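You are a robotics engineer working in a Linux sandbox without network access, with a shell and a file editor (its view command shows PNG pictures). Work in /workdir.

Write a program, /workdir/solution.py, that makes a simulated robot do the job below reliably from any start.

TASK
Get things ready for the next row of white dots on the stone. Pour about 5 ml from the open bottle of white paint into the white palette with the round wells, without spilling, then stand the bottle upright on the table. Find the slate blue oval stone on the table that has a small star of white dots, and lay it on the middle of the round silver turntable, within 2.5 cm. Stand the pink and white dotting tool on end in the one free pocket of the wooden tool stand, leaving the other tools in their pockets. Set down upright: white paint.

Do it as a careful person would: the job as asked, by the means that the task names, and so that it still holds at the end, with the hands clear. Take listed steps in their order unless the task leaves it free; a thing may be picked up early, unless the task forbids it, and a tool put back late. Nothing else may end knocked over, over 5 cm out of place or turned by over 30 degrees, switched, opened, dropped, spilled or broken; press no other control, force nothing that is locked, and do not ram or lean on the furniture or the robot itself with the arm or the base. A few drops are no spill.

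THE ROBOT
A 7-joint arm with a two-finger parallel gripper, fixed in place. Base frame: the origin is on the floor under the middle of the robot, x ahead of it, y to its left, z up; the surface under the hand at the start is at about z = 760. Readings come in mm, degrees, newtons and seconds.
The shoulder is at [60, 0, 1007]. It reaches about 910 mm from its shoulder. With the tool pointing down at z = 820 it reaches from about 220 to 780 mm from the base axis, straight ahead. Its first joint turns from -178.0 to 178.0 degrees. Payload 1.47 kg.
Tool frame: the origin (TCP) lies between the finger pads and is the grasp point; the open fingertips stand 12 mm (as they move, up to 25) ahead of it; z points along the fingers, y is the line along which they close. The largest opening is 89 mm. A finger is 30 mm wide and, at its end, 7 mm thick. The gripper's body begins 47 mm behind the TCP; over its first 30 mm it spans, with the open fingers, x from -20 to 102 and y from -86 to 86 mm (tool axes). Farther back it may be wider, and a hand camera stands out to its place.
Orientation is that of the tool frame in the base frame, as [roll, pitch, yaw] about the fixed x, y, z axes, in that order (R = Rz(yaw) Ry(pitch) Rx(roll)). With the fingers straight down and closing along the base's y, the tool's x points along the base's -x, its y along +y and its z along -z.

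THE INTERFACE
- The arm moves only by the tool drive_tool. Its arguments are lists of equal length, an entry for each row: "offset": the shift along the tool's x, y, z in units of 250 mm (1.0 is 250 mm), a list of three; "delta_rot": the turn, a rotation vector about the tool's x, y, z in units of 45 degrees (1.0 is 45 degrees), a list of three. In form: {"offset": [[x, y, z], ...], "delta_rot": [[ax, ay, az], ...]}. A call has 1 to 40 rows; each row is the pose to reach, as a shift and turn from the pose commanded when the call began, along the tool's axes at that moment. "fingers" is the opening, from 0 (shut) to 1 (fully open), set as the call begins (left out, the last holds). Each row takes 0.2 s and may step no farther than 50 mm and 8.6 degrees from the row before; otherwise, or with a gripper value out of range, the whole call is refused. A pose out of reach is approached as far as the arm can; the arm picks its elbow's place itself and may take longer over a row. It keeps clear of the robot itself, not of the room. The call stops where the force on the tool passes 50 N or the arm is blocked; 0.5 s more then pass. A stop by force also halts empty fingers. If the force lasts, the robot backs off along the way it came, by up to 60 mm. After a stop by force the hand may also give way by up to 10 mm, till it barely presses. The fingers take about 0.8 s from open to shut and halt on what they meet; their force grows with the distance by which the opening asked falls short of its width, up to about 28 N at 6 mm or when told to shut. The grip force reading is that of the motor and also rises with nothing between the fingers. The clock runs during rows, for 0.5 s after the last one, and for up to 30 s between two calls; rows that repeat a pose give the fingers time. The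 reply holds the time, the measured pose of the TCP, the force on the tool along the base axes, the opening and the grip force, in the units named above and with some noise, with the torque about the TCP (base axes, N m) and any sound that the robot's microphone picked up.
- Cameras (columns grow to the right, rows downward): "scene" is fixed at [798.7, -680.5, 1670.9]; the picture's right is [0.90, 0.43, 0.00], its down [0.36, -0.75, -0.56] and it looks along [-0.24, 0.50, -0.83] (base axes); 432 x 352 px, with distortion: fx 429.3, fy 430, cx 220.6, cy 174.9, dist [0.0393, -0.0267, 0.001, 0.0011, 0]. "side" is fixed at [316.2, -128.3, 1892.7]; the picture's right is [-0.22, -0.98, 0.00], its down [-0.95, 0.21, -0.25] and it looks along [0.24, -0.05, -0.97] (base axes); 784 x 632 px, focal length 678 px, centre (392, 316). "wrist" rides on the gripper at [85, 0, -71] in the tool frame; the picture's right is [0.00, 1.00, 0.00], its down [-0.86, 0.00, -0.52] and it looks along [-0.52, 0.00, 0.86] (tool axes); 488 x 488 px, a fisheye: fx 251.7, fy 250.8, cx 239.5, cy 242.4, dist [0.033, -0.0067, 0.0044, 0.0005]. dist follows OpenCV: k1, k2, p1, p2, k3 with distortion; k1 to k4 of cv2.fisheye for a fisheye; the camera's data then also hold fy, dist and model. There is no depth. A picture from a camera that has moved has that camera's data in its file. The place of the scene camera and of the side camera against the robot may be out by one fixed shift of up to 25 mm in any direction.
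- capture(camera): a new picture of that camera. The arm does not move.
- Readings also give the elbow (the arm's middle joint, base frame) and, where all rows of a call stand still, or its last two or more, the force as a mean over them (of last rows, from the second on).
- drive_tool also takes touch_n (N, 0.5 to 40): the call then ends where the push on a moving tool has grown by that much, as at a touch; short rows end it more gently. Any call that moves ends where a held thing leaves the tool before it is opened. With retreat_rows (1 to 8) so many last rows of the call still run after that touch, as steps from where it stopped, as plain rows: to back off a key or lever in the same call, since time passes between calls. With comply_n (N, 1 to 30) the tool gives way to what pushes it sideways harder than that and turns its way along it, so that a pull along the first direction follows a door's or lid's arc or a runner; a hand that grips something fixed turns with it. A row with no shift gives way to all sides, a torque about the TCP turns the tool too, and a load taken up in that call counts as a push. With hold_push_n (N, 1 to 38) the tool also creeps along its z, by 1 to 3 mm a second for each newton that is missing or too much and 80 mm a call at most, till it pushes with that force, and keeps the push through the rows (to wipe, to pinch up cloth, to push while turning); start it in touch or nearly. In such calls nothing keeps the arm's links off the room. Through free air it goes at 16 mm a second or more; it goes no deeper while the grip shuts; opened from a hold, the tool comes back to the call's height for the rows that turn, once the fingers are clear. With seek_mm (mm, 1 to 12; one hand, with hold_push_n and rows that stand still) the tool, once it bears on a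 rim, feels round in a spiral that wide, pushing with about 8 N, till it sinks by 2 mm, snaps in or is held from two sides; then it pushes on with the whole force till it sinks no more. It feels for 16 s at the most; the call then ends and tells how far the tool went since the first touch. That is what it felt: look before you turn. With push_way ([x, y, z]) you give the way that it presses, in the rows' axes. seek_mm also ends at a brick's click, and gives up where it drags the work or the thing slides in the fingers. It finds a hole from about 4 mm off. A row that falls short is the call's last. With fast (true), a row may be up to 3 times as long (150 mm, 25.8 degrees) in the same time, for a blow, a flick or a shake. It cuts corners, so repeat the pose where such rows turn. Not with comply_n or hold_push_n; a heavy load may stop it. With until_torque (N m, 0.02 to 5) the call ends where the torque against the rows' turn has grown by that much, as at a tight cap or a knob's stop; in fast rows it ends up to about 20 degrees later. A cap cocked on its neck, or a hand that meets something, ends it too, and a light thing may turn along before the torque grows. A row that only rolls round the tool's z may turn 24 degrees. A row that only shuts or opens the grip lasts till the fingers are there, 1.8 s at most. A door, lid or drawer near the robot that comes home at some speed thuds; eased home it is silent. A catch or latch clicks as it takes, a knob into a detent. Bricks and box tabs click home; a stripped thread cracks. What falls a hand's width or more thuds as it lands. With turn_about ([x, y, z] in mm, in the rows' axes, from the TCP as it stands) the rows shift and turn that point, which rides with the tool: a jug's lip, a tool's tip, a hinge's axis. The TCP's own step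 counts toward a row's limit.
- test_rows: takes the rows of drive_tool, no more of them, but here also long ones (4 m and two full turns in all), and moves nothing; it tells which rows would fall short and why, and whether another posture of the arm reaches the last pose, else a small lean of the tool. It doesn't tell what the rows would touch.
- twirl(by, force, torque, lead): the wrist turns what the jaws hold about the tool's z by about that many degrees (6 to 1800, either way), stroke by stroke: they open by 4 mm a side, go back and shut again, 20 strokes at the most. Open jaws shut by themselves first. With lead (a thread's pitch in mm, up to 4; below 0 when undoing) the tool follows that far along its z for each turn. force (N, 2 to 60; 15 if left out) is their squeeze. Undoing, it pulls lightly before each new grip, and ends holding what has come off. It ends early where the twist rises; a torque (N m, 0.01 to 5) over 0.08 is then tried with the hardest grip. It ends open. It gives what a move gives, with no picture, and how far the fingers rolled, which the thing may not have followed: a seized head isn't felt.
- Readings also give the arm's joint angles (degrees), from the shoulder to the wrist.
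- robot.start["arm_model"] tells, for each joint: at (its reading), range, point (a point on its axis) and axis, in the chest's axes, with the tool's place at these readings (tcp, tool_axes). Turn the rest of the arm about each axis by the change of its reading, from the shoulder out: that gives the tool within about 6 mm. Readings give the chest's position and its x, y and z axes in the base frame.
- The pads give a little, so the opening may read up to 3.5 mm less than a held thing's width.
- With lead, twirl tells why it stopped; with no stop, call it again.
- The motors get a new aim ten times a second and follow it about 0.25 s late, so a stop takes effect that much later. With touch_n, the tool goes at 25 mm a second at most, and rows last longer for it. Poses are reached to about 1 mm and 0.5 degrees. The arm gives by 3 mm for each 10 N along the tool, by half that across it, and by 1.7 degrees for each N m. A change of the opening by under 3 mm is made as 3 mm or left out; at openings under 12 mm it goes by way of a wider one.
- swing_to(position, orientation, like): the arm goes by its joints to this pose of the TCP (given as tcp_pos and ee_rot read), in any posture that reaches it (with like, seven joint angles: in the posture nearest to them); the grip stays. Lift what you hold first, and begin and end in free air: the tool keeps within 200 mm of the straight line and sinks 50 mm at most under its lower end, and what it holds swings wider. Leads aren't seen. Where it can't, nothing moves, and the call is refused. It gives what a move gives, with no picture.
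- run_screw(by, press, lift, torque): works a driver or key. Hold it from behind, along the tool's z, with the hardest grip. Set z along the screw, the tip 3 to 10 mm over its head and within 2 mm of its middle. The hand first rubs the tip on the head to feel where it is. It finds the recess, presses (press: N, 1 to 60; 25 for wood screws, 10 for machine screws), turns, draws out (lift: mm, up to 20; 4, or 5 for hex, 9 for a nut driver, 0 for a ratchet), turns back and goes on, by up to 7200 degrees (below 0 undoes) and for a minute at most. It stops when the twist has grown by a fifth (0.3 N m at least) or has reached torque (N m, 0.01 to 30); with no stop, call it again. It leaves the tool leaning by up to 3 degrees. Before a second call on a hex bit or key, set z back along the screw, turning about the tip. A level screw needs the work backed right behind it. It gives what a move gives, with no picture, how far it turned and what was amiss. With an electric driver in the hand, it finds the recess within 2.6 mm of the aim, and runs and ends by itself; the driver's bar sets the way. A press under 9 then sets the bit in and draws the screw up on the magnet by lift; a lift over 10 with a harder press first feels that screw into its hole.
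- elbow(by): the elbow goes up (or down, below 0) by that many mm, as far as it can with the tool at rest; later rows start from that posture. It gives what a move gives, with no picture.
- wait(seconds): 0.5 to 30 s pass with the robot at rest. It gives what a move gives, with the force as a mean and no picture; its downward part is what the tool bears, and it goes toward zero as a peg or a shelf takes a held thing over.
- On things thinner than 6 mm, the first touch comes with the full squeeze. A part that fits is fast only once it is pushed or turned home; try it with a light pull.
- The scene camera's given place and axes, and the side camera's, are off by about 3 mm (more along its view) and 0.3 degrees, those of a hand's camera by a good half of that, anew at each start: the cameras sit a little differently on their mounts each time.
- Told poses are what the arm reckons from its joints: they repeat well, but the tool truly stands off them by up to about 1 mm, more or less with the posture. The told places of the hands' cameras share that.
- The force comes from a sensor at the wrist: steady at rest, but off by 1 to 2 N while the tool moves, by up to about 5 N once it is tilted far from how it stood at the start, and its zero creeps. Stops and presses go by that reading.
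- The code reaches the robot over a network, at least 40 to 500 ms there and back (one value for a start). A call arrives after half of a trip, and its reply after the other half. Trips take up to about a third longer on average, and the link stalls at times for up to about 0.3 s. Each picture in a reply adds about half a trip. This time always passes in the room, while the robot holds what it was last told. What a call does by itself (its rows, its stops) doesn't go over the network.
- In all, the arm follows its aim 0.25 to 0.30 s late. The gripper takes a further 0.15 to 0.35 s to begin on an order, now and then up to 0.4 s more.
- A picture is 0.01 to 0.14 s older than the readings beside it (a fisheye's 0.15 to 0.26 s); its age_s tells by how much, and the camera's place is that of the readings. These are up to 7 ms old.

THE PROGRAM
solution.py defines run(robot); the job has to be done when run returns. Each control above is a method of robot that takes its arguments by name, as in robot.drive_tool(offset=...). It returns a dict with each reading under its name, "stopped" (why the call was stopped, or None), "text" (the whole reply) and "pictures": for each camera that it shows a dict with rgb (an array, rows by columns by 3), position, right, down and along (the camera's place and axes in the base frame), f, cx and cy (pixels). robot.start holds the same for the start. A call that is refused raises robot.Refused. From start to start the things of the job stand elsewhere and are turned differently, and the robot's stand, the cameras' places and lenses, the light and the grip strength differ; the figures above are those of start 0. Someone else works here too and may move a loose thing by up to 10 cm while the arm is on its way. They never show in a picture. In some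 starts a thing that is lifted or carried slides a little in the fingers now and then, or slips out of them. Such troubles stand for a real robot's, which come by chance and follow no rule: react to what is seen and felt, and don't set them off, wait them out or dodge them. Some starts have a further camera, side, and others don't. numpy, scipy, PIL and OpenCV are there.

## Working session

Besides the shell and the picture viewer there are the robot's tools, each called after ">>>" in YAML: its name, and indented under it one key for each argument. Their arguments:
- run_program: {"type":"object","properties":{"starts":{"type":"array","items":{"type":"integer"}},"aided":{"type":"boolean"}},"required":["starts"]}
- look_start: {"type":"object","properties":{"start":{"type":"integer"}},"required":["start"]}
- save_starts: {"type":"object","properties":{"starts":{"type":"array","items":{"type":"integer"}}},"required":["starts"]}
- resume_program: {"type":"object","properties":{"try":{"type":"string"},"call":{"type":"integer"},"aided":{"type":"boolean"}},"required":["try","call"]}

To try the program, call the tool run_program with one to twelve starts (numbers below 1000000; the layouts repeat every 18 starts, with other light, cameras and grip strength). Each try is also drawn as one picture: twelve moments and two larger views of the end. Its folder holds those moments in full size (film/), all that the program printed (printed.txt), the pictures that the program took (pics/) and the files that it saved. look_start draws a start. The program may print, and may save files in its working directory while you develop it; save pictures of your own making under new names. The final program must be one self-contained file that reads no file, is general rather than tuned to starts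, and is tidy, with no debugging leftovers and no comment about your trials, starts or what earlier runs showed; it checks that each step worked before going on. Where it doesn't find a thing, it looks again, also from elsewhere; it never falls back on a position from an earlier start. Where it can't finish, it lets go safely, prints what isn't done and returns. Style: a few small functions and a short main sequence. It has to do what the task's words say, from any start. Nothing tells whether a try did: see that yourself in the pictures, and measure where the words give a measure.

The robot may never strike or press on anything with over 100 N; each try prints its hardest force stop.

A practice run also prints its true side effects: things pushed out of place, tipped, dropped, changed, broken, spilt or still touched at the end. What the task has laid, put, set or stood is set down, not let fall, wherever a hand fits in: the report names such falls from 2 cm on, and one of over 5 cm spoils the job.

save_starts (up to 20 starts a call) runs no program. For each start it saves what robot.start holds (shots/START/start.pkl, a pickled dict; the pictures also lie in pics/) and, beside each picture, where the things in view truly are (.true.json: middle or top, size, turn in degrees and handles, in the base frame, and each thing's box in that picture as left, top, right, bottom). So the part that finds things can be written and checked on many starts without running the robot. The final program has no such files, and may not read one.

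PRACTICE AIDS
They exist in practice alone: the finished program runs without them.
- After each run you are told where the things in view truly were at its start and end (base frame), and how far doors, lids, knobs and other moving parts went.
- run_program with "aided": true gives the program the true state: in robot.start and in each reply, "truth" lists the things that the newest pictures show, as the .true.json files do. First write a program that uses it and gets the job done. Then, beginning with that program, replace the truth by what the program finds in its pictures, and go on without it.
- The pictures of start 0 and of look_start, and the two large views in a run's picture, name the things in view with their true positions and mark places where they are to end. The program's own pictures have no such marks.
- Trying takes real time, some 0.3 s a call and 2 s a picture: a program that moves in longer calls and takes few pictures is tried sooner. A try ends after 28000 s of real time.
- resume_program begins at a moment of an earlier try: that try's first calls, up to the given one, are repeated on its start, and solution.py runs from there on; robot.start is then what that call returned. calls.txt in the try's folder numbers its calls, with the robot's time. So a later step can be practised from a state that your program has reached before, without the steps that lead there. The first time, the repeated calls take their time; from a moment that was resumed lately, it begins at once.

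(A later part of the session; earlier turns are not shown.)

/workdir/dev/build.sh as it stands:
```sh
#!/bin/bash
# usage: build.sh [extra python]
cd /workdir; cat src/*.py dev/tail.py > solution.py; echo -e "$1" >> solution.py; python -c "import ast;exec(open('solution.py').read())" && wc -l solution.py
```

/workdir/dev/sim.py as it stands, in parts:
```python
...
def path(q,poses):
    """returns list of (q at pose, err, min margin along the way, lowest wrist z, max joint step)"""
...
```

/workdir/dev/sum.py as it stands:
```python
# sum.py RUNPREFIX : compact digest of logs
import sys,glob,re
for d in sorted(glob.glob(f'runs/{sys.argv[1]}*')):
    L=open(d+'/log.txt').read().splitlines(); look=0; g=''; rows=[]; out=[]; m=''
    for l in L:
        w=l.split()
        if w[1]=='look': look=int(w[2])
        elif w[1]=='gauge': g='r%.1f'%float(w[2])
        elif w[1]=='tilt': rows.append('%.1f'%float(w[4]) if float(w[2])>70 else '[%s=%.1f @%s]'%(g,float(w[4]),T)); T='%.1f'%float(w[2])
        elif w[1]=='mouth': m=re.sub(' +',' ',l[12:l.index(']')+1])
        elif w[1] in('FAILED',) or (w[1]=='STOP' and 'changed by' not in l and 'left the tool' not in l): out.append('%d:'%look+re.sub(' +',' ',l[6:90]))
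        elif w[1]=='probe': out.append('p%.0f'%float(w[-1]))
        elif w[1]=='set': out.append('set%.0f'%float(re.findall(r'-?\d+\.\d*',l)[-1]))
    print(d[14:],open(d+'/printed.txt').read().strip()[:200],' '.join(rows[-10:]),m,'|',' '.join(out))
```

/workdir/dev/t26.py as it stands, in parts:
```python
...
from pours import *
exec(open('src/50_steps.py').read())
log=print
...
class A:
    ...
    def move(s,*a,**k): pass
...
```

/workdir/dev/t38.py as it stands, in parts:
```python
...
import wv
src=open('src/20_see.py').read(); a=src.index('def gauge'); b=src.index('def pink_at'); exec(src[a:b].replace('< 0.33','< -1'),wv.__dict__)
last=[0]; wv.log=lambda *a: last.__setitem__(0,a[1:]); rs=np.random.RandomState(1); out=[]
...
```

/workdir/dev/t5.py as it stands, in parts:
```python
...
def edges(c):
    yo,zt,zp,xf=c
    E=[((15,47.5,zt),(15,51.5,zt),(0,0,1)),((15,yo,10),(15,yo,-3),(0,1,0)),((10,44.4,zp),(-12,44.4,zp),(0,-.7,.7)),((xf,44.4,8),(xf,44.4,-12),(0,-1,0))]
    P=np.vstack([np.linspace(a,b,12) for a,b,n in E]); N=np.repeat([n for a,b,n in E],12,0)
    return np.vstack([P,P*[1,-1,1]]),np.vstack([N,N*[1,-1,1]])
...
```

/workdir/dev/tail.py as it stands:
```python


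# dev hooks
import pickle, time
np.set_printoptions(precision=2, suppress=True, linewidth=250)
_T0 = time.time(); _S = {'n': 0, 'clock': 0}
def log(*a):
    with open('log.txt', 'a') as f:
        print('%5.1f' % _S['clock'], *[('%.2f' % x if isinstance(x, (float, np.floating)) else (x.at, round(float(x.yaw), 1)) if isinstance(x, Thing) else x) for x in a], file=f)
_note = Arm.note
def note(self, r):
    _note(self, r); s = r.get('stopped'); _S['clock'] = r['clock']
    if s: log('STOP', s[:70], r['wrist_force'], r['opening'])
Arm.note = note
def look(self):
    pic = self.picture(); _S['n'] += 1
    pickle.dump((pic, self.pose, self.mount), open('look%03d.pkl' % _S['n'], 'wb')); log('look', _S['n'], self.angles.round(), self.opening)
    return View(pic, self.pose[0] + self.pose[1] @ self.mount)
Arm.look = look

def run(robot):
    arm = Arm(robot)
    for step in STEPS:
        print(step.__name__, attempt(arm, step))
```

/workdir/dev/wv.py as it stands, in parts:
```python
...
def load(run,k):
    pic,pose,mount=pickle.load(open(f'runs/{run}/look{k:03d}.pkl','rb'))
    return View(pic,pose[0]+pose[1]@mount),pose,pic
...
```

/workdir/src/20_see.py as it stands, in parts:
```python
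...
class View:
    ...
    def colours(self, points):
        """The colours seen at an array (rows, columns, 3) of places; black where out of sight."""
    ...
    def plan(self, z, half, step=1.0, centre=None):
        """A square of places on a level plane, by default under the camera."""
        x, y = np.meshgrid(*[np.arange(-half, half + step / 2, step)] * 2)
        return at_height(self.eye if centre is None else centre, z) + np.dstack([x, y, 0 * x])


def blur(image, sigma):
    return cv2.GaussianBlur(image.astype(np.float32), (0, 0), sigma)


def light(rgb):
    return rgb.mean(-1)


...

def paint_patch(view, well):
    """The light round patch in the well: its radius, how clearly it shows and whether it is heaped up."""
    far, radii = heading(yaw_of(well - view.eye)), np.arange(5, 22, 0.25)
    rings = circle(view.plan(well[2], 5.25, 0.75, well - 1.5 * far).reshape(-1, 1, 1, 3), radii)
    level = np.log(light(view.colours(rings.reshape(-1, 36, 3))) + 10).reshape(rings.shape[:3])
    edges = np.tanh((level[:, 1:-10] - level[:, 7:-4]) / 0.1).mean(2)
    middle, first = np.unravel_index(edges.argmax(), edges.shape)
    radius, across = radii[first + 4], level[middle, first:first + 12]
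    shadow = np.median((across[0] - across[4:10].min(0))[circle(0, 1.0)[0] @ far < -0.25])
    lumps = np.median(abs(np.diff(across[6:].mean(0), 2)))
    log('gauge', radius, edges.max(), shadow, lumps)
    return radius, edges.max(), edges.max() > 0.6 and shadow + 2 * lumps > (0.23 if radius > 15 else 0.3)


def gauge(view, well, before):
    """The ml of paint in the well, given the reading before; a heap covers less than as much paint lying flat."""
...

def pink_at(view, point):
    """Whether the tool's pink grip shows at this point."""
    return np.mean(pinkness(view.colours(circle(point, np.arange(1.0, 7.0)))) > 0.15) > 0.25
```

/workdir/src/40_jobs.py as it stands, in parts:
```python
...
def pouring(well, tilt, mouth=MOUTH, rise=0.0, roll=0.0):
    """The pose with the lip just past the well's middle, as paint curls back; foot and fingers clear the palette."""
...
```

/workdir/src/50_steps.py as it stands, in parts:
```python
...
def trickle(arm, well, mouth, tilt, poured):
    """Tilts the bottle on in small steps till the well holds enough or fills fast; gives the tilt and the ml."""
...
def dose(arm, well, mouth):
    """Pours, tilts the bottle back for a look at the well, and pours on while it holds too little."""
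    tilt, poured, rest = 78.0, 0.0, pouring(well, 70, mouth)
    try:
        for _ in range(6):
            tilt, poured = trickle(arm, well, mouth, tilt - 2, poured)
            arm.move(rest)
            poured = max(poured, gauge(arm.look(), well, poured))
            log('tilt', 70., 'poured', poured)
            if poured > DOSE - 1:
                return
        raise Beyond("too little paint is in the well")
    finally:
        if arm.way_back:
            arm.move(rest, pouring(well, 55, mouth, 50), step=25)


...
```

```bash
cat /tmp/bash_jobs.1000/ede1fcb72162/stdout /tmp/bash_jobs.1000/ede1fcb72162/stderr
```

```text
041_1036_0
[030 g0.0 s0.67 L0.38] [032 g0.0 s0.65 L0.43] [035 g0.0 s0.69 L0.47] [037 g0.0 s0.67 L0.45] [040 g0.0 s0.63 L0.48] [042 g0.0 s0.61 L0.45] [045 g0.0 s0.64 L0.44] [047 g0.0 s0.61 L0.46] [050 g0.0 s0.61 L0.48] [052 g0.0 s0.59 L0.47] [055 g0.0 s0.65 L0.51] [057 g0.0 s0.57 L0.50] [060 g0.0 s0.58 L0.50] [062 g0.0 s0.60 L0.48] [065 g0.0 s0.61 L0.48] [067 g0.0 s0.57 L0.51]
041_1036_1
[135 g-1.0 s0.00 L0.00] [139 g-1.0 s0.00 L0.00] [144 g-1.0 s0.00 L0.00] [148 g-1.0 s0.00 L0.00] [153 g-1.0 s0.00 L0.00] [158 g-1.0 s0.00 L0.00] [163 g-1.0 s0.00 L0.00] [169 g-1.0 s0.00 L0.00] [172 g-1.0 s0.00 L0.00]
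043_1036_0
[031 g0.0 s0.70 L0.38] [034 g0.0 s0.68 L0.39] [036 g0.0 s0.70 L0.40] [039 g0.0 s0.70 L0.38] [041 g0.0 s0.67 L0.38] [044 g0.0 s0.67 L0.40] [046 g0.0 s0.68 L0.38] [049 g0.0 s0.69 L0.40] [051 g0.0 s0.69 L0.39] [054 g0.0 s0.70 L0.40] [056 g0.0 s0.70 L0.41] [059 g0.0 s0.71 L0.41] [061 g0.0 s0.71 L0.38] [064 g0.0 s0.73 L0.40] [066 g0.0 s0.75 L0.41] [069 g0.0 s0.75 L0.40] [071 g0.5 s0.98 L0.39] [074 g0.3 s0.94 L0.41] [076 g0.3 s0.91 L0.44] [079 g0.9 s0.94 L0.41] [081 g0.0 s0.94 L0.46] [083 g0.9 s0.95 L0.43] [086 g1.5 s0.92 L0.41] [089 g1.5 s0.88 L0.42] [091 g1.5 s0.92 L0.44] [094 g3.0 s0.57 L0.91] [096 g2.8 s0.57 L0.91] [098 g2.8 s0.57 L0.91]
049_1063_0
[039 g0.0 s0.79 L0.43] [041 g0.0 s0.78 L0.40] [044 g0.0 s0.81 L0.38] [046 g0.0 s0.76 L0.36] [049 g0.0 s0.79 L0.36] [051 g0.0 s0.75 L0.36] [054 g0.0 s0.72 L0.38] [056 g0.0 s0.70 L0.32] [059 g0.0 s0.69 L0.37] [061 g0.0 s0.71 L0.29] [064 g0.0 s0.69 L0.34] [066 g0.0 s0.69 L0.35] [069 g0.0 s0.71 L0.32] [071 g0.0 s0.66 L0.31] [074 g0.0 s0.67 L0.34] [076 g0.0 s0.69 L0.33] [079 g0.0 s0.68 L0.29] [081 g0.0 s0.68 L0.33] [084 g0.0 s0.70 L0.33] [086 g0.0 s0.71 L0.32] [089 g0.0 s0.68 L0.32] [091 g0.0 s0.68 L0.34] [093 g0.0 s0.71 L0.36] [096 g1.0 s0.94 L0.28] [098 g1.7 s0.99 L0.24] [101 g1.9 s0.99 L0.34] [103 g2.3 s0.95 L0.37] [105 g3.3 s0.99 L0.27] [108 g3.3 s0.98 L0.51] [110 g4.1 s0.43 L0.43] [112 g2.6 s0.67 L0.77]
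049_1066_0
[029 g0.0 s0.77 L0.47] [031 g0.0 s0.77 L0.45] [034 g0.0 s0.72 L0.49] [036 g0.0 s0.69 L0.46] [039 g0.0 s0.69 L0.42] [041 g0.0 s0.69 L0.40] [044 g0.0 s0.66 L0.46] [046 g0.0 s0.66 L0.41] [048 g0.0 s0.66 L0.41] [051 g0.0 s0.70 L0.40] [053 g0.0 s0.66 L0.39] [056 g0.0 s0.63 L0.42] [058 g0.0 s0.61 L0.42] [060 g0.0 s0.60 L0.39] [063 g0.0 s0.62 L0.43] [065 g0.0 s0.66 L0.39] [068 g0.0 s0.63 L0.39] [071 g0.0 s0.62 L0.36] [073 g0.0 s0.64 L0.40] [076 g0.0 s0.62 L0.38] [078 g0.0 s0.64 L0.39] [080 g0.0 s0.60 L0.38] [083 g0.0 s0.60 L0.40] [085 g0.0 s0.58 L0.38] [087 g0.0 s0.59 L0.38] [090 g0.0 s0.60 L0.37] [092 g0.0 s0.61 L0.41] [094 g0.0 s0.56 L0.38] [097 g0.0 s0.59 L0.35] [099 g0.0 s0.58 L0.42] [101 g0.0 s0.60 L0.41] [104 g0.0 s0.55 L0.42] [106 g0.0 s0.57 L0.39] [108 g0.0 s0.59 L0.41] [111 g0.0 s0.59 L0.41] [113 g0.0 s0.57 L0.36] [115 g0.0 s0.57 L0.37] [118 g0.0 s0.58 L0.38] [120 g0.0 s0.59 L0.36] [122 g0.0 s0.57 L0.36] [125 g0.0 s0.60 L0.37] [127 g0.5 s0.87 L0.38]
049_1066_1
[185 g0.3 s0.98 L0.38] [187 g0.3 s0.98 L0.30] [189 g0.3 s0.97 L0.31] [192 g0.3 s0.99 L0.34] [194 g0.3 s0.99 L0.36] [196 g0.3 s0.98 L0.30] [198 g0.3 s0.99 L0.31] [200 g0.3 s0.98 L0.30] [202 g0.3 s0.98 L0.32] [205 g0.3 s0.99 L0.28] [207 g0.3 s0.99 L0.40] [209 g0.3 s0.98 L0.33] [211 g0.3 s0.99 L0.32] [213 g0.3 s0.99 L0.31] [215 g0.3 s0.97 L0.32] [218 g0.3 s0.99 L0.32] [220 g0.3 s0.99 L0.36] [222 g0.3 s0.98 L0.36] [224 g0.3 s0.99 L0.36] [226 g0.3 s0.98 L0.32] [228 g0.3 s0.98 L0.32] [231 g0.3 s0.99 L0.35] [233 g0.3 s0.99 L0.33] [235 g0.3 s0.99 L0.39] [237 g0.3 s0.98 L0.34] [239 g0.3 s0.97 L0.36] [241 g0.6 s0.97 L0.36] [243 g1.0 s0.95 L0.41] [246 g1.8 s0.95 L0.34] [248 g2.4 s0.99 L0.36] [250 g2.5 s0.97 L0.50] [252 g2.9 s0.98 L0.44] [254 g3.5 s0.97 L0.65] [256 g4.5 s0.96 L0.93] [258 g7.0 s0.54 L0.94] [260 g5.1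 s0.43 L0.74]
049_1072_0
[031 g0.0 s0.59 L0.40] [033 g0.0 s0.60 L0.40] [036 g0.0 s0.61 L0.44] [038 g0.0 s0.61 L0.39] [041 g0.0 s0.56 L0.43] [043 g0.0 s0.59 L0.42] [046 g0.0 s0.57 L0.42] [048 g0.0 s0.58 L0.47] [051 g0.0 s0.53 L0.47] [053 g0.0 s0.55 L0.47] [056 g0.0 s0.52 L0.51] [058 g0.0 s0.58 L0.50] [061 g0.0 s0.52 L0.51] [063 g0.0 s0.54 L0.48] [066 g0.0 s0.55 L0.50] [068 g0.0 s0.66 L0.42]

real	15m0.205s
user	14m7.435s
sys	1m27.442s
```

```bash
cd /workdir; cat > dev/gstat.py <<'EOF'
import pickle,numpy as np,cv2
D=pickle.load(open('/tmp/scores.pkl','rb')); radii=np.arange(5,22,.25)[4:4+57]
y,x=np.mgrid[-26:26:.5,-26:26:.5]; disc=np.hypot(x,y)<16
def sig(r):
    l=cv2.GaussianBlur(np.log(r['im'].astype('f4').mean(-1)+10),(0,0),1.5)[disc]; return l-l.mean()
for n,R in D.items():
    if max(r['c'] for r in R)<0.3: continue
    s=np.array([r['edges'][:,radii<14.6].max() for r in R],float); L=np.array([r['edges'][:,radii>=14.6].max() for r in R],float)
    on=next((i for i,r in enumerate(R) if s[i]>0.88 and r['h']),len(R))
    e=slice(0,max(on-1,1))
    S=[sig(r) for r in R]; d=[np.abs(S[i]-S[i-1]).mean() for i in range(1,len(R))]
    ee=max(on-2,0)
    print(f"{n:12s} n{len(R):2d} on{on:2d} empty: smin {s[e].min():.2f} L-s {(L-s)[e].max():+.2f} dmax {max(d[:ee],default=0):.3f} | gush d",' '.join(f'{np.abs(S[i]-S[ee]).mean():.3f}' for i in (-3,-2,-1)),'| end',' '.join(f"[{R[i]['g']:.1f} s{s[i]:.2f} L{L[i]:.2f}]" for i in (-3,-2,-1)))
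EOF
python dev/gstat.py
```

```text
035_1010_0   n38 on35 empty: smin 0.65 L-s -0.13 dmax 0.010 | gush d 0.086 0.110 0.124 | end [1.7 s0.98 L0.35] [4.5 s1.00 L0.99] [6.0 s0.70 L0.90]
035_1012_0   n34 on27 empty: smin 0.67 L-s -0.33 dmax 0.020 | gush d 0.096 0.110 0.102 | end [4.0 s0.99 L0.73] [4.3 s0.97 L0.92] [4.3 s0.95 L0.90]
035_1013_0   n47 on27 empty: smin 0.56 L-s -0.18 dmax 0.016 | gush d 0.062 0.128 0.102 | end [3.0 s0.56 L0.65] [5.0 s0.92 L0.96] [7.0 s0.38 L0.67]
035_1014_0   n37 on30 empty: smin 0.65 L-s -0.33 dmax 0.021 | gush d 0.098 0.098 0.106 | end [4.3 s0.95 L0.87] [4.3 s0.96 L0.89] [5.0 s0.89 L0.94]
035_1015_0   n35 on27 empty: smin 0.72 L-s -0.13 dmax 0.012 | gush d 0.148 0.145 0.173 | end [4.3 s1.00 L0.83] [4.3 s0.97 L0.81] [4.8 s0.99 L0.99]
035_1017_0   n33 on25 empty: smin 0.61 L-s -0.21 dmax 0.012 | gush d 0.119 0.135 0.126 | end [4.3 s0.92 L0.83] [4.3 s0.96 L0.95] [5.5 s0.69 L0.99]
035_1021_0   n39 on28 empty: smin 0.68 L-s -0.27 dmax 0.014 | gush d 0.139 0.144 0.159 | end [3.7 s0.97 L0.79] [4.0 s0.99 L0.94] [5.0 s0.98 L1.00]
035_1022_0   n38 on28 empty: smin 0.63 L-s -0.20 dmax 0.016 | gush d 0.135 0.149 0.151 | end [4.0 s0.99 L0.81] [4.0 s0.99 L0.94] [5.0 s0.95 L0.99]
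035_1023_0   n49 on42 empty: smin 0.55 L-s -0.29 dmax 0.023 | gush d 0.108 0.103 0.105 | end [7.0 s0.50 L0.67] [7.0 s0.43 L0.67] [7.0 s0.41 L0.96]
035_1024_0   n29 on19 empty: smin 0.73 L-s -0.16 dmax 0.012 | gush d 0.125 0.133 0.136 | end [4.5 s0.98 L0.98] [4.8 s0.95 L0.96] [5.5 s0.77 L1.00]
035_1025_0   n30 on30 empty: smin 0.35 L-s +0.28 dmax 0.028 | gush d 0.010 0.000 0.012 | end [5.1 s0.42 L0.68] [5.2 s0.35 L0.59] [5.2 s0.43 L0.86]
035_1026_0   n35 on25 empty: smin 0.79 L-s -0.46 dmax 0.020 | gush d 0.106 0.111 0.121 | end [3.7 s0.94 L0.54] [4.3 s0.95 L0.82] [5.0 s0.95 L0.99]
041_1027_0   n23 on15 empty: smin 0.66 L-s -0.31 dmax 0.019 | gush d 0.109 0.097 0.109 | end [3.0 s0.99 L0.31] [3.5 s0.98 L0.63] [4.0 s0.98 L0.87]
041_1028_0   n49 on42 empty: smin 0.50 L-s -0.03 dmax 0.041 | gush d 0.144 0.157 0.151 | end [3.7 s0.99 L0.53] [4.0 s0.99 L0.75] [5.0 s0.95 L0.99]
041_1029_0   n26 on17 empty: smin 0.66 L-s -0.23 dmax 0.015 | gush d 0.131 0.132 0.131 | end [3.2 s0.98 L0.59] [4.0 s0.93 L0.66] [7.0 s0.55 L0.94]
041_1030_0   n25 on16 empty: smin 0.65 L-s -0.22 dmax 0.019 | gush d 0.130 0.120 0.127 | end [3.5 s0.99 L0.64] [4.0 s0.98 L0.71] [7.0 s0.51 L0.92]
041_1031_0   n13 on13 empty: smin 0.49 L-s -0.18 dmax 0.023 | gush d 0.011 0.000 0.082 | end [0.0 s0.52 L0.29] [0.0 s0.49 L0.31] [0.0 s0.82 L0.34]
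041_1031_1   n29 on 2 empty: smin 0.98 L-s -0.68 dmax 0.000 | gush d 0.125 0.121 0.132 | end [6.5 s0.39 L0.61] [6.5 s0.41 L0.60] [7.0 s0.41 L0.65]
041_1032_0   n22 on13 empty: smin 0.66 L-s -0.38 dmax 0.017 | gush d 0.088 0.098 0.108 | end [3.5 s0.96 L0.64] [4.0 s0.89 L0.76] [5.0 s0.87 L0.96]
041_1033_0   n34 on27 empty: smin 0.57 L-s -0.06 dmax 0.026 | gush d 0.151 0.143 0.151 | end [4.5 s0.85 L0.83] [6.5 s0.55 L0.67] [7.0 s0.37 L0.97]
041_1034_0   n29 on20 empty: smin 0.62 L-s -0.23 dmax 0.016 | gush d 0.110 0.098 0.116 | end [3.0 s0.95 L0.42] [3.3 s0.96 L0.49] [3.5 s0.92 L0.60]
041_1035_0   n24 on16 empty: smin 0.54 L-s -0.09 dmax 0.018 | gush d 0.112 0.129 0.128 | end [4.5 s0.97 L0.92] [5.0 s0.91 L0.96] [6.0 s0.58 L0.99]
041_1036_0   n16 on16 empty: smin 0.57 L-s -0.07 dmax 0.016 | gush d 0.011 0.000 0.009 | end [0.0 s0.60 L0.48] [0.0 s0.61 L0.48] [0.0 s0.57 L0.51]
041_1037_0   n30 on20 empty: smin 0.56 L-s -0.10 dmax 0.017 | gush d 0.127 0.142 0.145 | end [4.5 s0.99 L0.98] [4.8 s0.98 L0.99] [5.2 s0.83 L0.98]
041_1038_0   n20 on13 empty: smin 0.69 L-s -0.28 dmax 0.013 | gush d 0.125 0.135 0.142 | end [3.3 s0.98 L0.60] [4.0 s0.98 L0.74] [4.0 s0.95 L0.88]
042_1030_0   n12 on 5 empty: smin 0.80 L-s -0.35 dmax 0.011 | gush d 0.114 0.135 0.132 | end [4.1 s0.75 L0.88] [7.0 s0.45 L0.94] [7.0 s0.39 L0.73]
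042_1031_0   n21 on 9 empty: smin 0.74 L-s -0.36 dmax 0.009 | gush d 0.081 0.081 0.100 | end [4.9 s0.36 L0.77] [4.9 s0.36 L0.78] [6.3 s0.42 L0.66]
042_1033_0   n15 on 8 empty: smin 0.70 L-s -0.23 dmax 0.014 | gush d 0.090 0.122 0.112 | end [5.1 s0.43 L0.83] [5.2 s0.43 L0.85] [6.5 s0.50 L0.91]
043_1008_0   n22 on10 empty: smin 0.90 L-s -0.47 dmax 0.016 | gush d 0.124 0.141 0.141 | end [3.5 s0.99 L0.53] [5.5 s0.75 L0.78] [5.8 s0.73 L0.78]
043_1031_0   n58 on19 empty: smin 0.74 L-s -0.35 dmax 0.017 | gush d 0.084 0.084 0.099 | end [4.9 s0.31 L0.74] [4.9 s0.33 L0.65] [6.5 s0.43 L0.63]
043_1036_0   n28 on16 empty: smin 0.67 L-s -0.27 dmax 0.011 | gush d 0.077 0.077 0.077 | end [3.0 s0.57 L0.91] [2.8 s0.57 L0.91] [2.8 s0.57 L0.91]
044_1008_0   n25 on17 empty: smin 0.75 L-s -0.38 dmax 0.024 | gush d 0.116 0.107 0.115 | end [4.0 s0.99 L0.56] [4.5 s0.94 L0.93] [5.0 s0.92 L0.96]
044_1012_0   n25 on17 empty: smin 0.61 L-s -0.26 dmax 0.015 | gush d 0.119 0.103 0.122 | end [3.3 s0.97 L0.38] [4.0 s0.96 L0.60] [4.3 s0.99 L0.98]
044_1013_0   n28 on22 empty: smin 0.50 L-s -0.25 dmax 0.089 | gush d 0.124 0.132 0.127 | end [4.5 s0.87 L0.86] [4.8 s0.82 L0.85] [5.8 s0.68 L0.98]
044_1023_0   n33 on22 empty: smin 0.57 L-s -0.39 dmax 0.018 | gush d 0.100 0.102 0.108 | end [4.7 s0.38 L0.48] [0.0 s0.58 L0.47] [-1.0 s0.31 L0.36]
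044_1025_0   n19 on15 empty: smin 0.64 L-s -0.32 dmax 0.022 | gush d 0.108 0.103 0.110 | end [2.6 s0.92 L0.43] [4.5 s0.92 L0.91] [4.8 s0.98 L0.99]
045_1039_0   n23 on15 empty: smin 0.63 L-s -0.32 dmax 0.013 | gush d 0.136 0.144 0.130 | end [3.3 s0.98 L0.59] [4.0 s0.97 L0.84] [4.3 s0.98 L0.93]
045_1040_0   n42 on32 empty: smin 0.53 L-s -0.08 dmax 0.011 | gush d 0.140 0.113 0.114 | end [4.3 s0.97 L0.83] [5.2 s0.38 L0.68] [5.1 s0.38 L0.75]
045_1041_0   n24 on16 empty: smin 0.60 L-s -0.40 dmax 0.060 | gush d 0.148 0.149 0.145 | end [3.5 s0.90 L0.70] [4.5 s0.93 L0.88] [4.8 s0.98 L0.99]
045_1042_0   n36 on25 empty: smin 0.65 L-s -0.14 dmax 0.017 | gush d 0.136 0.130 0.140 | end [4.5 s0.90 L0.87] [6.0 s0.77 L0.88] [4.9 s0.49 L0.63]
045_1043_0   n22 on12 empty: smin 0.66 L-s -0.34 dmax 0.015 | gush d 0.105 0.120 0.113 | end [4.3 s0.91 L0.82] [4.8 s0.91 L0.95] [5.0 s0.93 L0.98]
045_1044_0   n25 on16 empty: smin 0.73 L-s -0.40 dmax 0.022 | gush d 0.111 0.105 0.126 | end [4.0 s0.96 L0.71] [4.0 s0.90 L0.81] [4.5 s0.95 L0.93]
045_1045_0   n33 on24 empty: smin 0.61 L-s -0.28 dmax 0.020 | gush d 0.114 0.125 0.094 | end [3.7 s0.98 L0.77] [4.3 s0.98 L0.95] [4.1 s0.39 L0.67]
045_1046_0   n30 on21 empty: smin 0.62 L-s -0.12 dmax 0.016 | gush d 0.128 0.140 0.112 | end [4.0 s0.99 L0.77] [4.8 s0.99 L0.99] [5.0 s0.97 L0.99]
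045_1047_0   n28 on19 empty: smin 0.60 L-s -0.19 dmax 0.017 | gush d 0.126 0.124 0.117 | end [4.0 s0.96 L0.77] [4.8 s0.89 L0.92] [5.2 s0.85 L1.00]
045_1048_0   n26 on18 empty: smin 0.67 L-s -0.26 dmax 0.024 | gush d 0.125 0.133 0.133 | end [4.0 s0.96 L0.80] [4.5 s0.96 L0.95] [5.2 s0.98 L0.99]
045_1049_0   n23 on16 empty: smin 0.53 L-s -0.29 dmax 0.021 | gush d 0.156 0.129 0.117 | end [3.5 s0.98 L0.52] [4.8 s0.93 L0.93] [5.0 s0.96 L0.98]
045_1050_0   n23 on15 empty: smin 0.64 L-s -0.38 dmax 0.017 | gush d 0.115 0.106 0.090 | end [2.9 s0.98 L0.35] [3.0 s0.61 L0.87] [3.5 s0.78 L0.85]
046_1051_0   n21 on12 empty: smin 0.59 L-s -0.03 dmax 0.017 | gush d 0.133 0.138 0.088 | end [3.7 s0.98 L0.74] [4.0 s0.96 L0.85] [4.7 s0.40 L0.70]
046_1052_0   n29 on19 empty: smin 0.65 L-s -0.23 dmax 0.015 | gush d 0.115 0.121 0.109 | end [3.0 s0.40 L0.47] [5.8 s0.48 L0.92] [5.1 s0.44 L0.92]
046_1053_0   n23 on13 empty: smin 0.52 L-s -0.10 dmax 0.019 | gush d 0.118 0.139 0.119 | end [4.3 s0.94 L0.82] [4.5 s0.94 L0.90] [5.0 s0.91 L0.94]
046_1054_0   n34 on23 empty: smin 0.55 L-s -0.04 dmax 0.014 | gush d 0.138 0.148 0.106 | end [3.5 s0.86 L0.76] [5.0 s0.84 L0.86] [5.2 s0.35 L0.57]
046_1055_0   n27 on18 empty: smin 0.59 L-s -0.16 dmax 0.014 | gush d 0.120 0.117 0.130 | end [4.3 s0.98 L0.67] [4.5 s0.98 L0.92] [4.8 s0.98 L0.99]
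046_1056_0   n20 on10 empty: smin 0.69 L-s -0.24 dmax 0.013 | gush d 0.123 0.124 0.108 | end [4.0 s0.95 L0.82] [5.2 s0.94 L0.99] [4.7 s0.48 L0.80]
046_1057_0   n20 on12 empty: smin 0.65 L-s -0.35 dmax 0.016 | gush d 0.128 0.147 0.114 | end [4.0 s0.95 L0.85] [5.0 s0.96 L0.99] [5.2 s0.85 L0.95]
046_1058_0   n27 on20 empty: smin 0.57 L-s -0.08 dmax 0.014 | gush d 0.114 0.097 0.100 | end [2.8 s0.69 L0.90] [4.7 s0.46 L0.74] [4.9 s0.39 L0.84]
046_1059_0   n35 on17 empty: smin 0.58 L-s -0.38 dmax 0.028 | gush d 0.105 0.102 0.088 | end [3.7 s0.83 L0.72] [5.6 s0.38 L0.89] [6.5 s0.50 L0.80]
046_1060_0   n34 on24 empty: smin 0.66 L-s -0.18 dmax 0.012 | gush d 0.164 0.157 0.135 | end [3.3 s0.96 L0.73] [4.5 s0.95 L0.92] [4.7 s0.48 L0.71]
046_1061_0   n27 on17 empty: smin 0.63 L-s -0.30 dmax 0.017 | gush d 0.088 0.106 0.111 | end [4.0 s0.96 L0.75] [5.0 s0.85 L0.89] [3.0 s0.80 L0.91]
046_1062_0   n40 on34 empty: smin 0.71 L-s -0.35 dmax 0.066 | gush d 0.140 0.146 0.159 | end [3.5 s0.99 L0.43] [4.3 s0.91 L0.84] [4.5 s0.98 L0.98]
049_1063_0   n31 on23 empty: smin 0.66 L-s -0.32 dmax 0.015 | gush d 0.114 0.106 0.099 | end [3.3 s0.98 L0.51] [4.1 s0.43 L0.43] [2.6 s0.67 L0.77]
049_1064_0   n42 on36 empty: smin 0.59 L-s -0.08 dmax 0.042 | gush d 0.186 0.159 0.093 | end [3.7 s0.97 L0.44] [6.0 s0.60 L0.72] [5.1 s0.41 L0.88]
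049_1065_0   n25 on15 empty: smin 0.65 L-s -0.20 dmax 0.019 | gush d 0.136 0.120 0.144 | end [5.0 s0.88 L0.92] [5.6 s0.41 L0.42] [7.0 s0.55 L0.85]
049_1066_0   n42 on42 empty: smin 0.55 L-s -0.13 dmax 0.022 | gush d 0.012 0.000 0.052 | end [0.0 s0.57 L0.36] [0.0 s0.60 L0.37] [0.5 s0.87 L0.38]
049_1066_1   n36 on 0 empty: smin 0.98 L-s -0.60 dmax 0.000 | gush d 0.142 0.139 0.119 | end [4.5 s0.96 L0.93] [7.0 s0.54 L0.94] [5.1 s0.43 L0.74]
049_1067_0   n31 on22 empty: smin 0.48 L-s -0.23 dmax 0.024 | gush d 0.115 0.112 0.080 | end [4.5 s0.84 L0.83] [5.5 s0.69 L0.94] [6.8 s0.47 L0.88]
049_1068_0   n20 on11 empty: smin 0.64 L-s -0.41 dmax 0.012 | gush d 0.106 0.105 0.081 | end [4.5 s0.92 L0.87] [4.8 s0.91 L0.92] [4.9 s0.44 L0.75]
049_1069_0   n19 on11 empty: smin 0.59 L-s +0.01 dmax 0.015 | gush d 0.142 0.161 0.137 | end [3.5 s0.99 L0.63] [4.5 s0.97 L0.93] [4.5 s0.98 L0.98]
049_1070_0   n33 on22 empty: smin 0.62 L-s -0.25 dmax 0.019 | gush d 0.114 0.134 0.103 | end [4.0 s0.97 L0.80] [5.0 s0.89 L0.95] [4.7 s0.49 L0.78]
049_1071_0   n32 on22 empty: smin 0.51 L-s -0.08 dmax 0.014 | gush d 0.139 0.145 0.118 | end [3.7 s0.96 L0.72] [4.5 s0.96 L0.91] [4.5 s0.33 L0.70]
049_1072_0   n16 on16 empty: smin 0.52 L-s -0.01 dmax 0.013 | gush d 0.008 0.000 0.046 | end [0.0 s0.54 L0.48] [0.0 s0.55 L0.50] [0.0 s0.66 L0.42]
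049_1073_0   n27 on18 empty: smin 0.59 L-s -0.14 dmax 0.013 | gush d 0.118 0.137 0.141 | end [4.3 s0.98 L0.83] [4.5 s0.97 L0.94] [5.0 s0.90 L0.98]
049_1074_0   n25 on14 empty: smin 0.65 L-s -0.22 dmax 0.013 | gush d 0.129 0.133 0.105 | end [4.0 s0.98 L0.81] [5.5 s0.91 L0.97] [4.7 s0.44 L0.78]
```

```bash
cd /workdir; ls runs/049_start1066/pics | grep wrist.png | sed -n '1,12p;44,66p' | tr '\n' ' '; python - <<'EOF'
from PIL import Image,ImageDraw
import glob,os
fs=sorted(glob.glob('/workdir/runs/049_start1066/pics/*_wrist.png'))
pick=[f for f in fs if int(os.path.basename(f)[:3]) in (21,22,23,24,26,29,120,125,127) or 140<int(os.path.basename(f)[:3])<186]
M=Image.new('RGB',(6*250,((len(pick)+5)//6)*250))
for i,f in enumerate(pick):
    im=Image.open(f).convert('RGB').crop((165,190,315,340)).resize((250,250),Image.BICUBIC); ImageDraw.Draw(im).text((3,3),os.path.basename(f)[:3],fill=(255,0,0)); M.paste(im,(i%6*250,i//6*250))
M.save('/workdir/v/m.png')
EOF
```

```text
000_wrist.png 003_wrist.png 006_wrist.png 008_wrist.png 011_wrist.png 015_wrist.png 021_wrist.png 024_wrist.png 026_wrist.png 029_wrist.png 031_wrist.png 034_wrist.png 111_wrist.png 113_wrist.png 115_wrist.png 118_wrist.png 120_wrist.png 122_wrist.png 125_wrist.png 127_wrist.png 140_wrist.png 142_wrist.png 145_wrist.png 148_wrist.png 154_wrist.png 165_wrist.png 167_wrist.png 169_wrist.png 173_wrist.png 178_wrist.png 181_wrist.png 183_wrist.png 185_wrist.png 187_wrist.png 189_wrist.png 
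```

View /workdir/v/m.png

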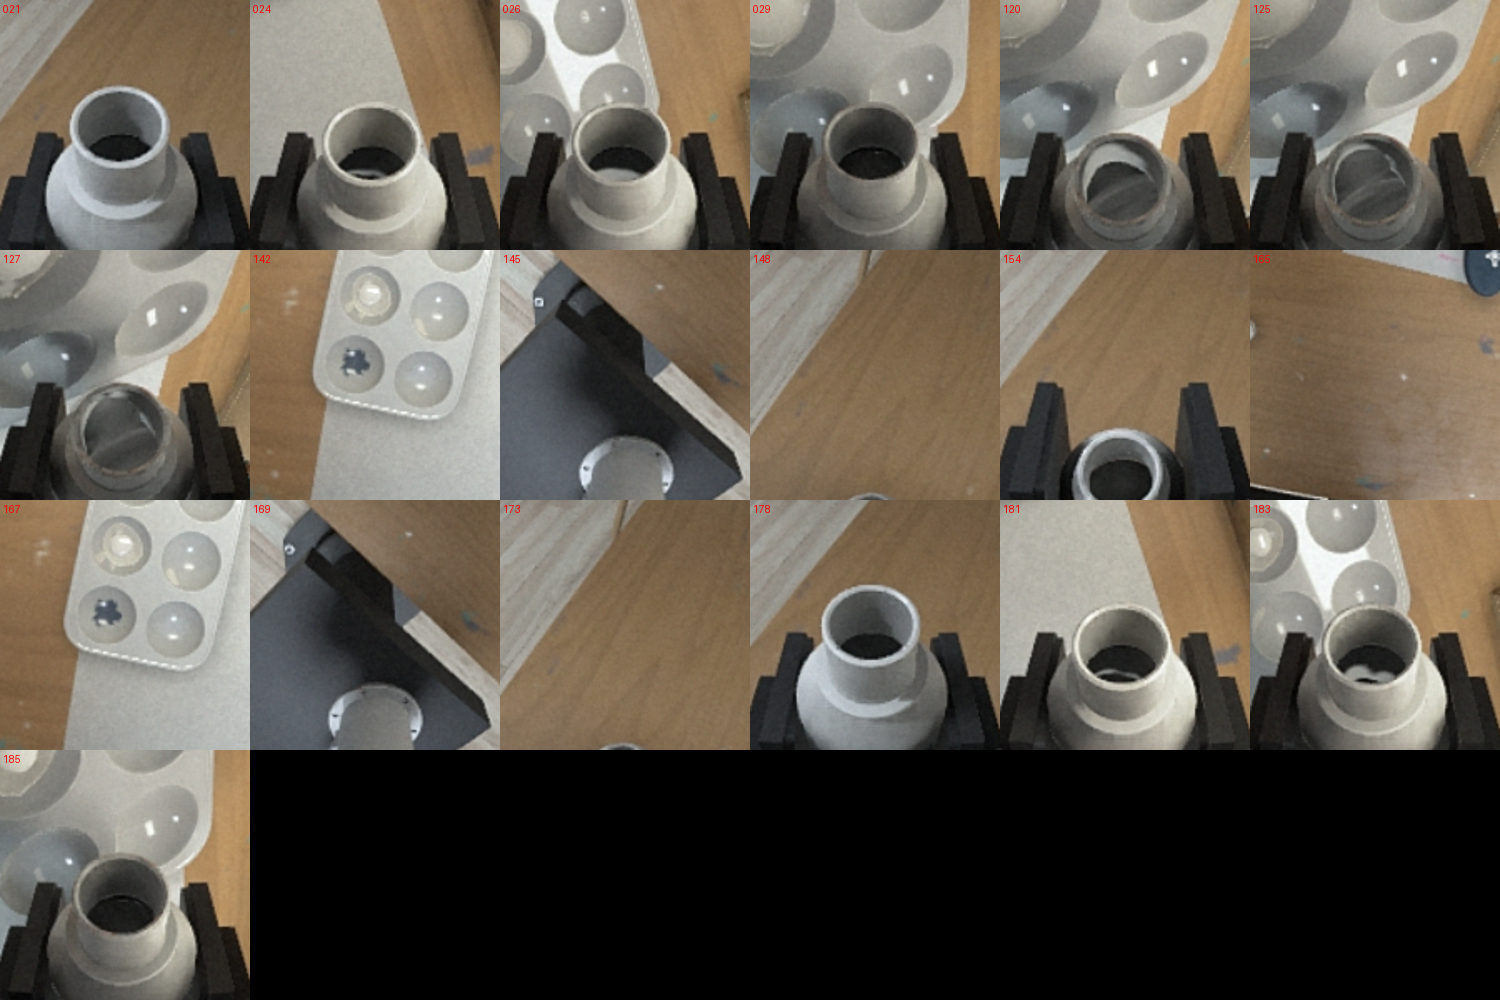

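```bash
cd /workdir; python - <<'EOF'
def sub(f,a,b):
    s=open(f).read(); assert s.count(a)==1,(f,a,s.count(a)); open(f,'w').write(s.replace(a,b))
f='src/20_see.py'
sub(f,'def paint_patch(view, well):','def paint_patch(view, well, dry):')
sub(f,'''    middle, first = np.unravel_index(edges.argmax(), edges.shape)
    radius, across = radii[first + 4], level[middle, first:first + 12]
''','''    doubt = 0.2 * dry * (radii[4:-7] > 14)  # the rim of a dry well may pass for a wide patch
    middle, first = np.unravel_index((edges - doubt).argmax(), edges.shape)
    radius, clearness, across = radii[first + 4], edges[middle, first], level[middle, first:first + 12]
''')
sub(f,'''    log('gauge', radius, edges.max(), shadow, lumps)
    return radius, edges.max(), edges.max() > 0.6 and shadow''','''    log('gauge', radius, clearness, shadow, lumps)
    return radius, clearness, clearness > 0.6 and shadow''')
sub(f,'paint_patch(view, well)\n    scale','paint_patch(view, well, before < 1)\n    scale')
sub(f,'''def pink_at(''','''def well_changed(first, second, well):
    """Whether light and dark lie differently in the well in two pictures from one place."""
    places = first.plan(well[2], 12, 0.5, well)
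    ratio = blur(np.log((light(first.colours(places)) + 10) / (light(second.colours(places)) + 10)), 1.5)
    log('change', abs(ratio - ratio.mean()).mean() * 100)
    return abs(ratio - ratio.mean()).mean() > 0.035


def pink_at(''')
f='src/50_steps.py'
sub(f,'''    tilt, poured, rest = 78.0, 0.0, pouring(well, 70, mouth)
    try:
        for _ in range(6):
            tilt, poured = trickle(arm, well, mouth, tilt - 2, poured)
            arm.move(rest)
            poured = max(poured, gauge(arm.look(), well, poured))
''','''    tilt, rest = 78.0, pouring(well, 70, mouth)
    try:
        arm.move(rest, step=15)
        first = arm.look()
        poured = at_first = gauge(first, well, 0)
        for _ in range(6):
            tilt, poured = trickle(arm, well, mouth, tilt - 2, poured)
            arm.move(rest)
            view = arm.look()
            poured = max(poured, gauge(view, well, poured)) if well_changed(first, view, well) else at_first
''')
EOF
python - <<'EOF'
import pickle,numpy as np,cv2
D=pickle.load(open('/tmp/scores.pkl','rb'))
# the square that well_changed uses: first look (76 deg) against the last (70 deg, full)
def ch(a,b):
    r=np.log((a['im'].astype('f4').mean(-1)+10)/(b['im'].astype('f4').mean(-1)+10))[28:77,28:77]; r=cv2.GaussianBlur(r,(0,0),1.5); return abs(r-r.mean()).mean()
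print('full ',sorted((round(float(ch(R[0],R[-1])),3),n) for n,R in D.items() if R[0]['c']>.3)[:14])
print('same ',sorted((round(float(ch(R[0],R[1])),3),n) for n,R in D.items() if R[0]['c']>.3)[-6:])
print('dry readings',sorted((round(max(r['g'] for r in R[:next((i for i,r in enumerate(R) if r['c']>.88 and r['h']),len(R))] or R[:1]),1),n) for n,R in D.items())[-12:])
EOF
```

```text
full  [(0.025, '049_1072_0'), (0.037, '041_1036_0'), (0.066, '035_1013_0'), (0.076, '043_1036_0'), (0.078, '043_1031_0'), (0.081, '049_1071_0'), (0.082, '046_1051_0'), (0.087, '042_1033_0'), (0.087, '049_1064_0'), (0.088, '041_1031_0'), (0.091, '049_1068_0'), (0.093, '046_1053_0'), (0.094, '045_1050_0'), (0.095, '046_1058_0')]
same  [(0.019, '046_1062_0'), (0.02, '035_1026_0'), (0.02, '045_1045_0'), (0.023, '049_1066_0'), (0.027, '041_1031_1'), (0.035, '049_1066_1')]
dry readings [(np.float64(0.4), '049_1067_0'), (np.float64(0.5), '046_1062_0'), (np.float64(0.5), '049_1066_0'), (np.float64(0.6), '045_1040_0'), (np.float64(0.6), '046_1058_0'), (np.float64(0.9), '035_1017_0'), (np.float64(0.9), '041_1035_0'), (np.float64(1.2), '041_1028_0'), (np.float64(1.6), '044_1013_0'), (np.float64(1.6), '045_1041_0'), (np.float64(5.2), '035_1025_0'), (np.float64(6.5), '049_1069_0')]
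```

```bash
cd /workdir; sed -i 's/return abs(ratio - ratio.mean()).mean() > 0.035/return abs(ratio - ratio.mean()).mean() > 0.04/' src/20_see.py; dev/build.sh "STEPS=[pour_paint]
_tr=trickle; _N=[0]
def trickle(arm,well,mouth,tilt,poured):
    _N[0]+=1
    if _N[0]==1:
        arm.move(pouring(well,tilt,mouth),step=15); log('fake full'); return 78.,5.
    return _tr(arm,well,mouth,tilt,poured)"
```

```text
947 solution.py
```

>>> run_program:
  starts: [1072,1069,1054]
  aided: true

```text
start 1072: the program ran to its end; ended at 159 s after 89 calls; force stops 0; side effects: none; picture: runs/050_start1072/film.png
truly, at the start (base frame, mm): white paint bottle middle [362.0, 393.0, 810.0], turned -125.0 degrees; paint palette middle [553.0, 381.0, 767.0], turned 21.0 degrees; craft table top [620.0, 250.0, 760.0], turned -90.0 degrees; slate blue oval stone middle [553.0, 149.0, 770.0], turned -87.0 degrees; turntable top top [580.0, -20.0, 793.0], turned -90.0 degrees; pink and white dotting tool middle [703.0, 194.0, 766.0], turned 4.0 degrees; free tool stand pocket top [862.0, 142.0, 768.0], turned -90.0 degrees; paper towel middle [638.0, 262.0, 760.0], its own corners [[507.0, 410.0, 760.0], [490.0, 131.0, 760.0], [769.0, 113.0, 760.0], [787.0, 393.0, 760.0]], 100% lying open; paint bottle cap middle [410.0, 500.0, 767.0], turned -90.0 degrees; cotton swab middle [641.0, 65.0, 762.0], turned -100.0 degrees; blue paint pot middle [610.0, 500.0, 774.0], turned -90.0 degrees; cotton swab middle [663.0, 65.0, 762.0], turned -93.0 degrees; turntable plate middle [580.0, -20.0, 788.0], turned to -0.0 degrees (shut 0.0, open 360.0); cotton swab middle [685.0, 65.0, 762.0], turned -86.0 degrees; painting turntable middle [580.0, -20.0, 770.0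], turned -90.0 degrees; small mixing cup middle [545.0, 595.0, 780.0], turned -90.0 degrees
truly, at the end (base frame, mm): white paint bottle middle [361.0, 395.0, 810.0], turned -125.0 degrees; paint palette middle [553.0, 381.0, 767.0], turned 21.0 degrees; craft table top [620.0, 250.0, 760.0], turned -90.0 degrees; slate blue oval stone middle [553.0, 149.0, 770.0], turned -87.0 degrees; turntable top top [580.0, -20.0, 793.0], turned -90.0 degrees; pink and white dotting tool middle [703.0, 194.0, 766.0], turned 4.0 degrees; free tool stand pocket top [862.0, 142.0, 768.0], turned -90.0 degrees; turntable plate middle [580.0, -20.0, 788.0], turned to -0.0 degrees (shut 0.0, open 360.0); cotton swab middle [641.0, 65.0, 762.0], turned -100.0 degrees; cotton swab middle [663.0, 65.0, 762.0], turned -93.0 degrees; cotton swab middle [685.0, 65.0, 762.0], turned -86.0 degrees; black round stone middle [550.0, -180.0, 770.0], turned -82.0 degrees; rinsing water cup middle [750.0, 15.0, 798.0], turned -90.0 degrees; paper towel middle [638.0, 262.0, 760.0], its own corners [[507.0, 410.0, 760.0], [490.0, 131.0, 760.0], [769.0, 113.0, 760.0], [787.0, 393.0, 760.0]], 100% lying open
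truly, parts that move: turntable plate turns from 0 (shut) to 360 (open) degrees: -0 at the start, -0 to -0 on the way, -0 at the end
pour_paint True

start 1069: the program ran to its end; ended at 135 s after 72 calls; force stops 0; side effects: none; picture: runs/050_start1069/film.png
truly, at the start (base frame, mm): white paint bottle middle [434.0, 166.0, 810.0], turned 71.0 degrees; paint palette middle [618.0, 272.0, 767.0], turned 49.0 degrees; craft table top [620.0, 150.0, 760.0], turned -90.0 degrees; slate blue oval stone middle [766.0, 263.0, 770.0], turned -87.0 degrees; turntable top top [580.0, -120.0, 793.0], turned -90.0 degrees; pink and white dotting tool middle [703.0, 94.0, 766.0], turned 4.0 degrees; free tool stand pocket top [862.0, 42.0, 768.0], turned -90.0 degrees; turntable plate middle [580.0, -120.0, 788.0], turned to -0.0 degrees (shut 0.0, open 360.0); black round stone middle [550.0, -280.0, 770.0], turned -82.0 degrees; painting turntable middle [580.0, -120.0, 770.0], turned -90.0 degrees; teal oval stone middle [545.0, -380.0, 769.0], turned -10.0 degrees; varnish brush middle [625.0, -350.0, 765.0], turned 91.0 degrees; cotton swab middle [641.0, -35.0, 762.0], turned -100.0 degrees; cotton swab middle [663.0, -35.0, 762.0], turned -93.0 degrees; right table drawer middle [419.0, -230.0, 659.0], slid to 0.0 (shut 0.0, open 320.0); cotton swab middle [685.0, -35.0, 762.0], turned -86.0 degrees
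truly, at the end (base frame, mm): white paint bottle middle [434.0, 166.0, 810.0], turned 71.0 degrees; paint palette middle [618.0, 272.0, 767.0], turned 49.0 degrees; craft table top [620.0, 150.0, 760.0], turned -90.0 degrees; slate blue oval stone middle [766.0, 263.0, 770.0], turned -87.0 degrees; turntable top top [580.0, -120.0, 793.0], turned -90.0 degrees; pink and white dotting tool middle [703.0, 94.0, 766.0], turned 4.0 degrees; free tool stand pocket top [862.0, 42.0, 768.0], turned -90.0 degrees; turntable plate middle [580.0, -120.0, 788.0], turned to -0.0 degrees (shut 0.0, open 360.0); paper towel middle [638.0, 162.0, 760.0], its own corners [[507.0, 310.0, 760.0], [489.0, 31.0, 760.0], [769.0, 13.0, 760.0], [787.0, 293.0, 760.0]], 100% lying open; cotton swab middle [641.0, -35.0, 762.0], turned -100.0 degrees; painting turntable middle [580.0, -120.0, 770.0], turned -90.0 degrees; cotton swab middle [663.0, -35.0, 762.0], turned -93.0 degrees; cotton swab middle [685.0, -35.0, 762.0], turned -86.0 degrees; work lamp head middle [860.0, 197.0, 1171.0], turned to -0.0 degrees (shut -40.0, open 40.0)
truly, parts that move: turntable plate turns from 0 (shut) to 360 (open) degrees: -0 at the start, -0 to -0 on the way, -0 at the end; right table drawer slides from 0 (shut) to 320 (open) mm: 0 at the start, 0 to 0 on the way, 0 at the end; work lamp head turns from -40 (shut) to 40 (open) degrees: -0 at the start, -0 to -0 on the way, -0 at the end
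pour_paint True

start 1054: the program ran to its end; ended at 163 s after 101 calls; force stops 0; side effects: none; picture: runs/050_start1054/film.png
truly, at the start (base frame, mm): white paint bottle middle [362.0, 393.0, 810.0], turned -125.0 degrees; paint palette middle [553.0, 381.0, 767.0], turned 21.0 degrees; craft table top [620.0, 250.0, 760.0], turned -90.0 degrees; slate blue oval stone middle [553.0, 149.0, 770.0], turned -87.0 degrees; turntable top top [580.0, -20.0, 793.0], turned -90.0 degrees; pink and white dotting tool middle [703.0, 194.0, 766.0], turned 4.0 degrees; free tool stand pocket top [862.0, 142.0, 768.0], turned -90.0 degrees; turntable plate middle [580.0, -20.0, 788.0], turned to -0.0 degrees (shut 0.0, open 360.0); painting turntable middle [580.0, -20.0, 770.0], turned -90.0 degrees; cotton swab middle [641.0, 65.0, 762.0], turned -100.0 degrees; cotton swab middle [663.0, 65.0, 762.0], turned -93.0 degrees; cotton swab middle [685.0, 65.0, 762.0], turned -86.0 degrees; paper towel middle [638.0, 262.0, 760.0], its own corners [[507.0, 410.0, 760.0], [490.0, 131.0, 760.0], [769.0, 113.0, 760.0], [787.0, 393.0, 760.0]], 100% lying open; black round stone middle [550.0, -180.0, 770.0], turned -82.0 degrees; rinsing water cup middle [750.0, 15.0, 798.0], turned -90.0 degrees; right table drawer middle [419.0, -130.0, 659.0], slid to 0.0 (shut 0.0, open 320.0)
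truly, at the end (base frame, mm): white paint bottle middle [362.0, 395.0, 810.0], turned -125.0 degrees; paint palette middle [553.0, 381.0, 767.0], turned 21.0 degrees; craft table top [620.0, 250.0, 760.0], turned -90.0 degrees; slate blue oval stone middle [553.0, 149.0, 770.0], turned -87.0 degrees; turntable top top [580.0, -20.0, 793.0], turned -90.0 degrees; pink and white dotting tool middle [703.0, 194.0, 766.0], turned 4.0 degrees; free tool stand pocket top [862.0, 142.0, 768.0], turned -90.0 degrees; turntable plate middle [580.0, -20.0, 788.0], turned to -0.0 degrees (shut 0.0, open 360.0); painting turntable middle [580.0, -20.0, 770.0], turned -90.0 degrees; cotton swab middle [641.0, 65.0, 762.0], turned -100.0 degrees; cotton swab middle [663.0, 65.0, 762.0], turned -93.0 degrees; cotton swab middle [685.0, 65.0, 762.0], turned -86.0 degrees; black round stone middle [550.0, -180.0, 770.0], turned -82.0 degrees; rinsing water cup middle [750.0, 15.0, 798.0], turned -90.0 degrees; paper towel middle [638.0, 262.0, 760.0], its own corners [[507.0, 410.0, 760.0], [490.0, 131.0, 760.0], [769.0, 113.0, 760.0], [787.0, 393.0, 760.0]], 100% lying open
truly, parts that move: turntable plate turns from 0 (shut) to 360 (open) degrees: -0 at the start, -0 to -0 on the way, -0 at the end; right table drawer slides from 0 (shut) to 320 (open) mm: 0 at the start, 0 to 0 on the way, 0 at the end
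pour_paint True
```

```bash
cd /workdir; python dev/sum.py 050; grep -A1 -E "change|fake" runs/050*/log.txt | grep -E "change|fake"; python dev/pours.py 9 050
```

```text
runs/050_start1054/log.txt: 42.4 fake full
runs/050_start1054/log.txt: 43.7 change 1.23
runs/050_start1054/log.txt:135.1 change 8.35
runs/050_start1054/log.txt:149.7 STOP stopped in row 38: the force on the tool changed by as much as was ask [0.4, 2.3, 0.3] 34.00
runs/050_start1069/log.txt: 46.2 fake full
runs/050_start1069/log.txt: 47.7 change 0.89
runs/050_start1069/log.txt:104.7 change 7.46
runs/050_start1069/log.txt:119.4 STOP stopped in row 36: the force on the tool changed by as much as was ask [0.8, -0.8, 0.4] 34.00
runs/050_start1072/log.txt: 46.1 fake full
runs/050_start1072/log.txt: 47.5 change 1.41
runs/050_start1072/log.txt:129.9 change 8.08
runs/050_start1072/log.txt:144.8 STOP stopped in row 37: the force on the tool changed by as much as was ask [0.0, 0.0, 0.6] 34.00Traceback (most recent call last):
  File "/workdir/dev/sum.py", line 9, in <module>
    elif w[1]=='tilt': rows.append('%.1f'%float(w[4]) if float(w[2])>70 else '[%s=%.1f @%s]'%(g,float(w[4]),T)); T='%.1f'%float(w[2])
                                                                                                            ^
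NameError: name 'T' is not defined
```

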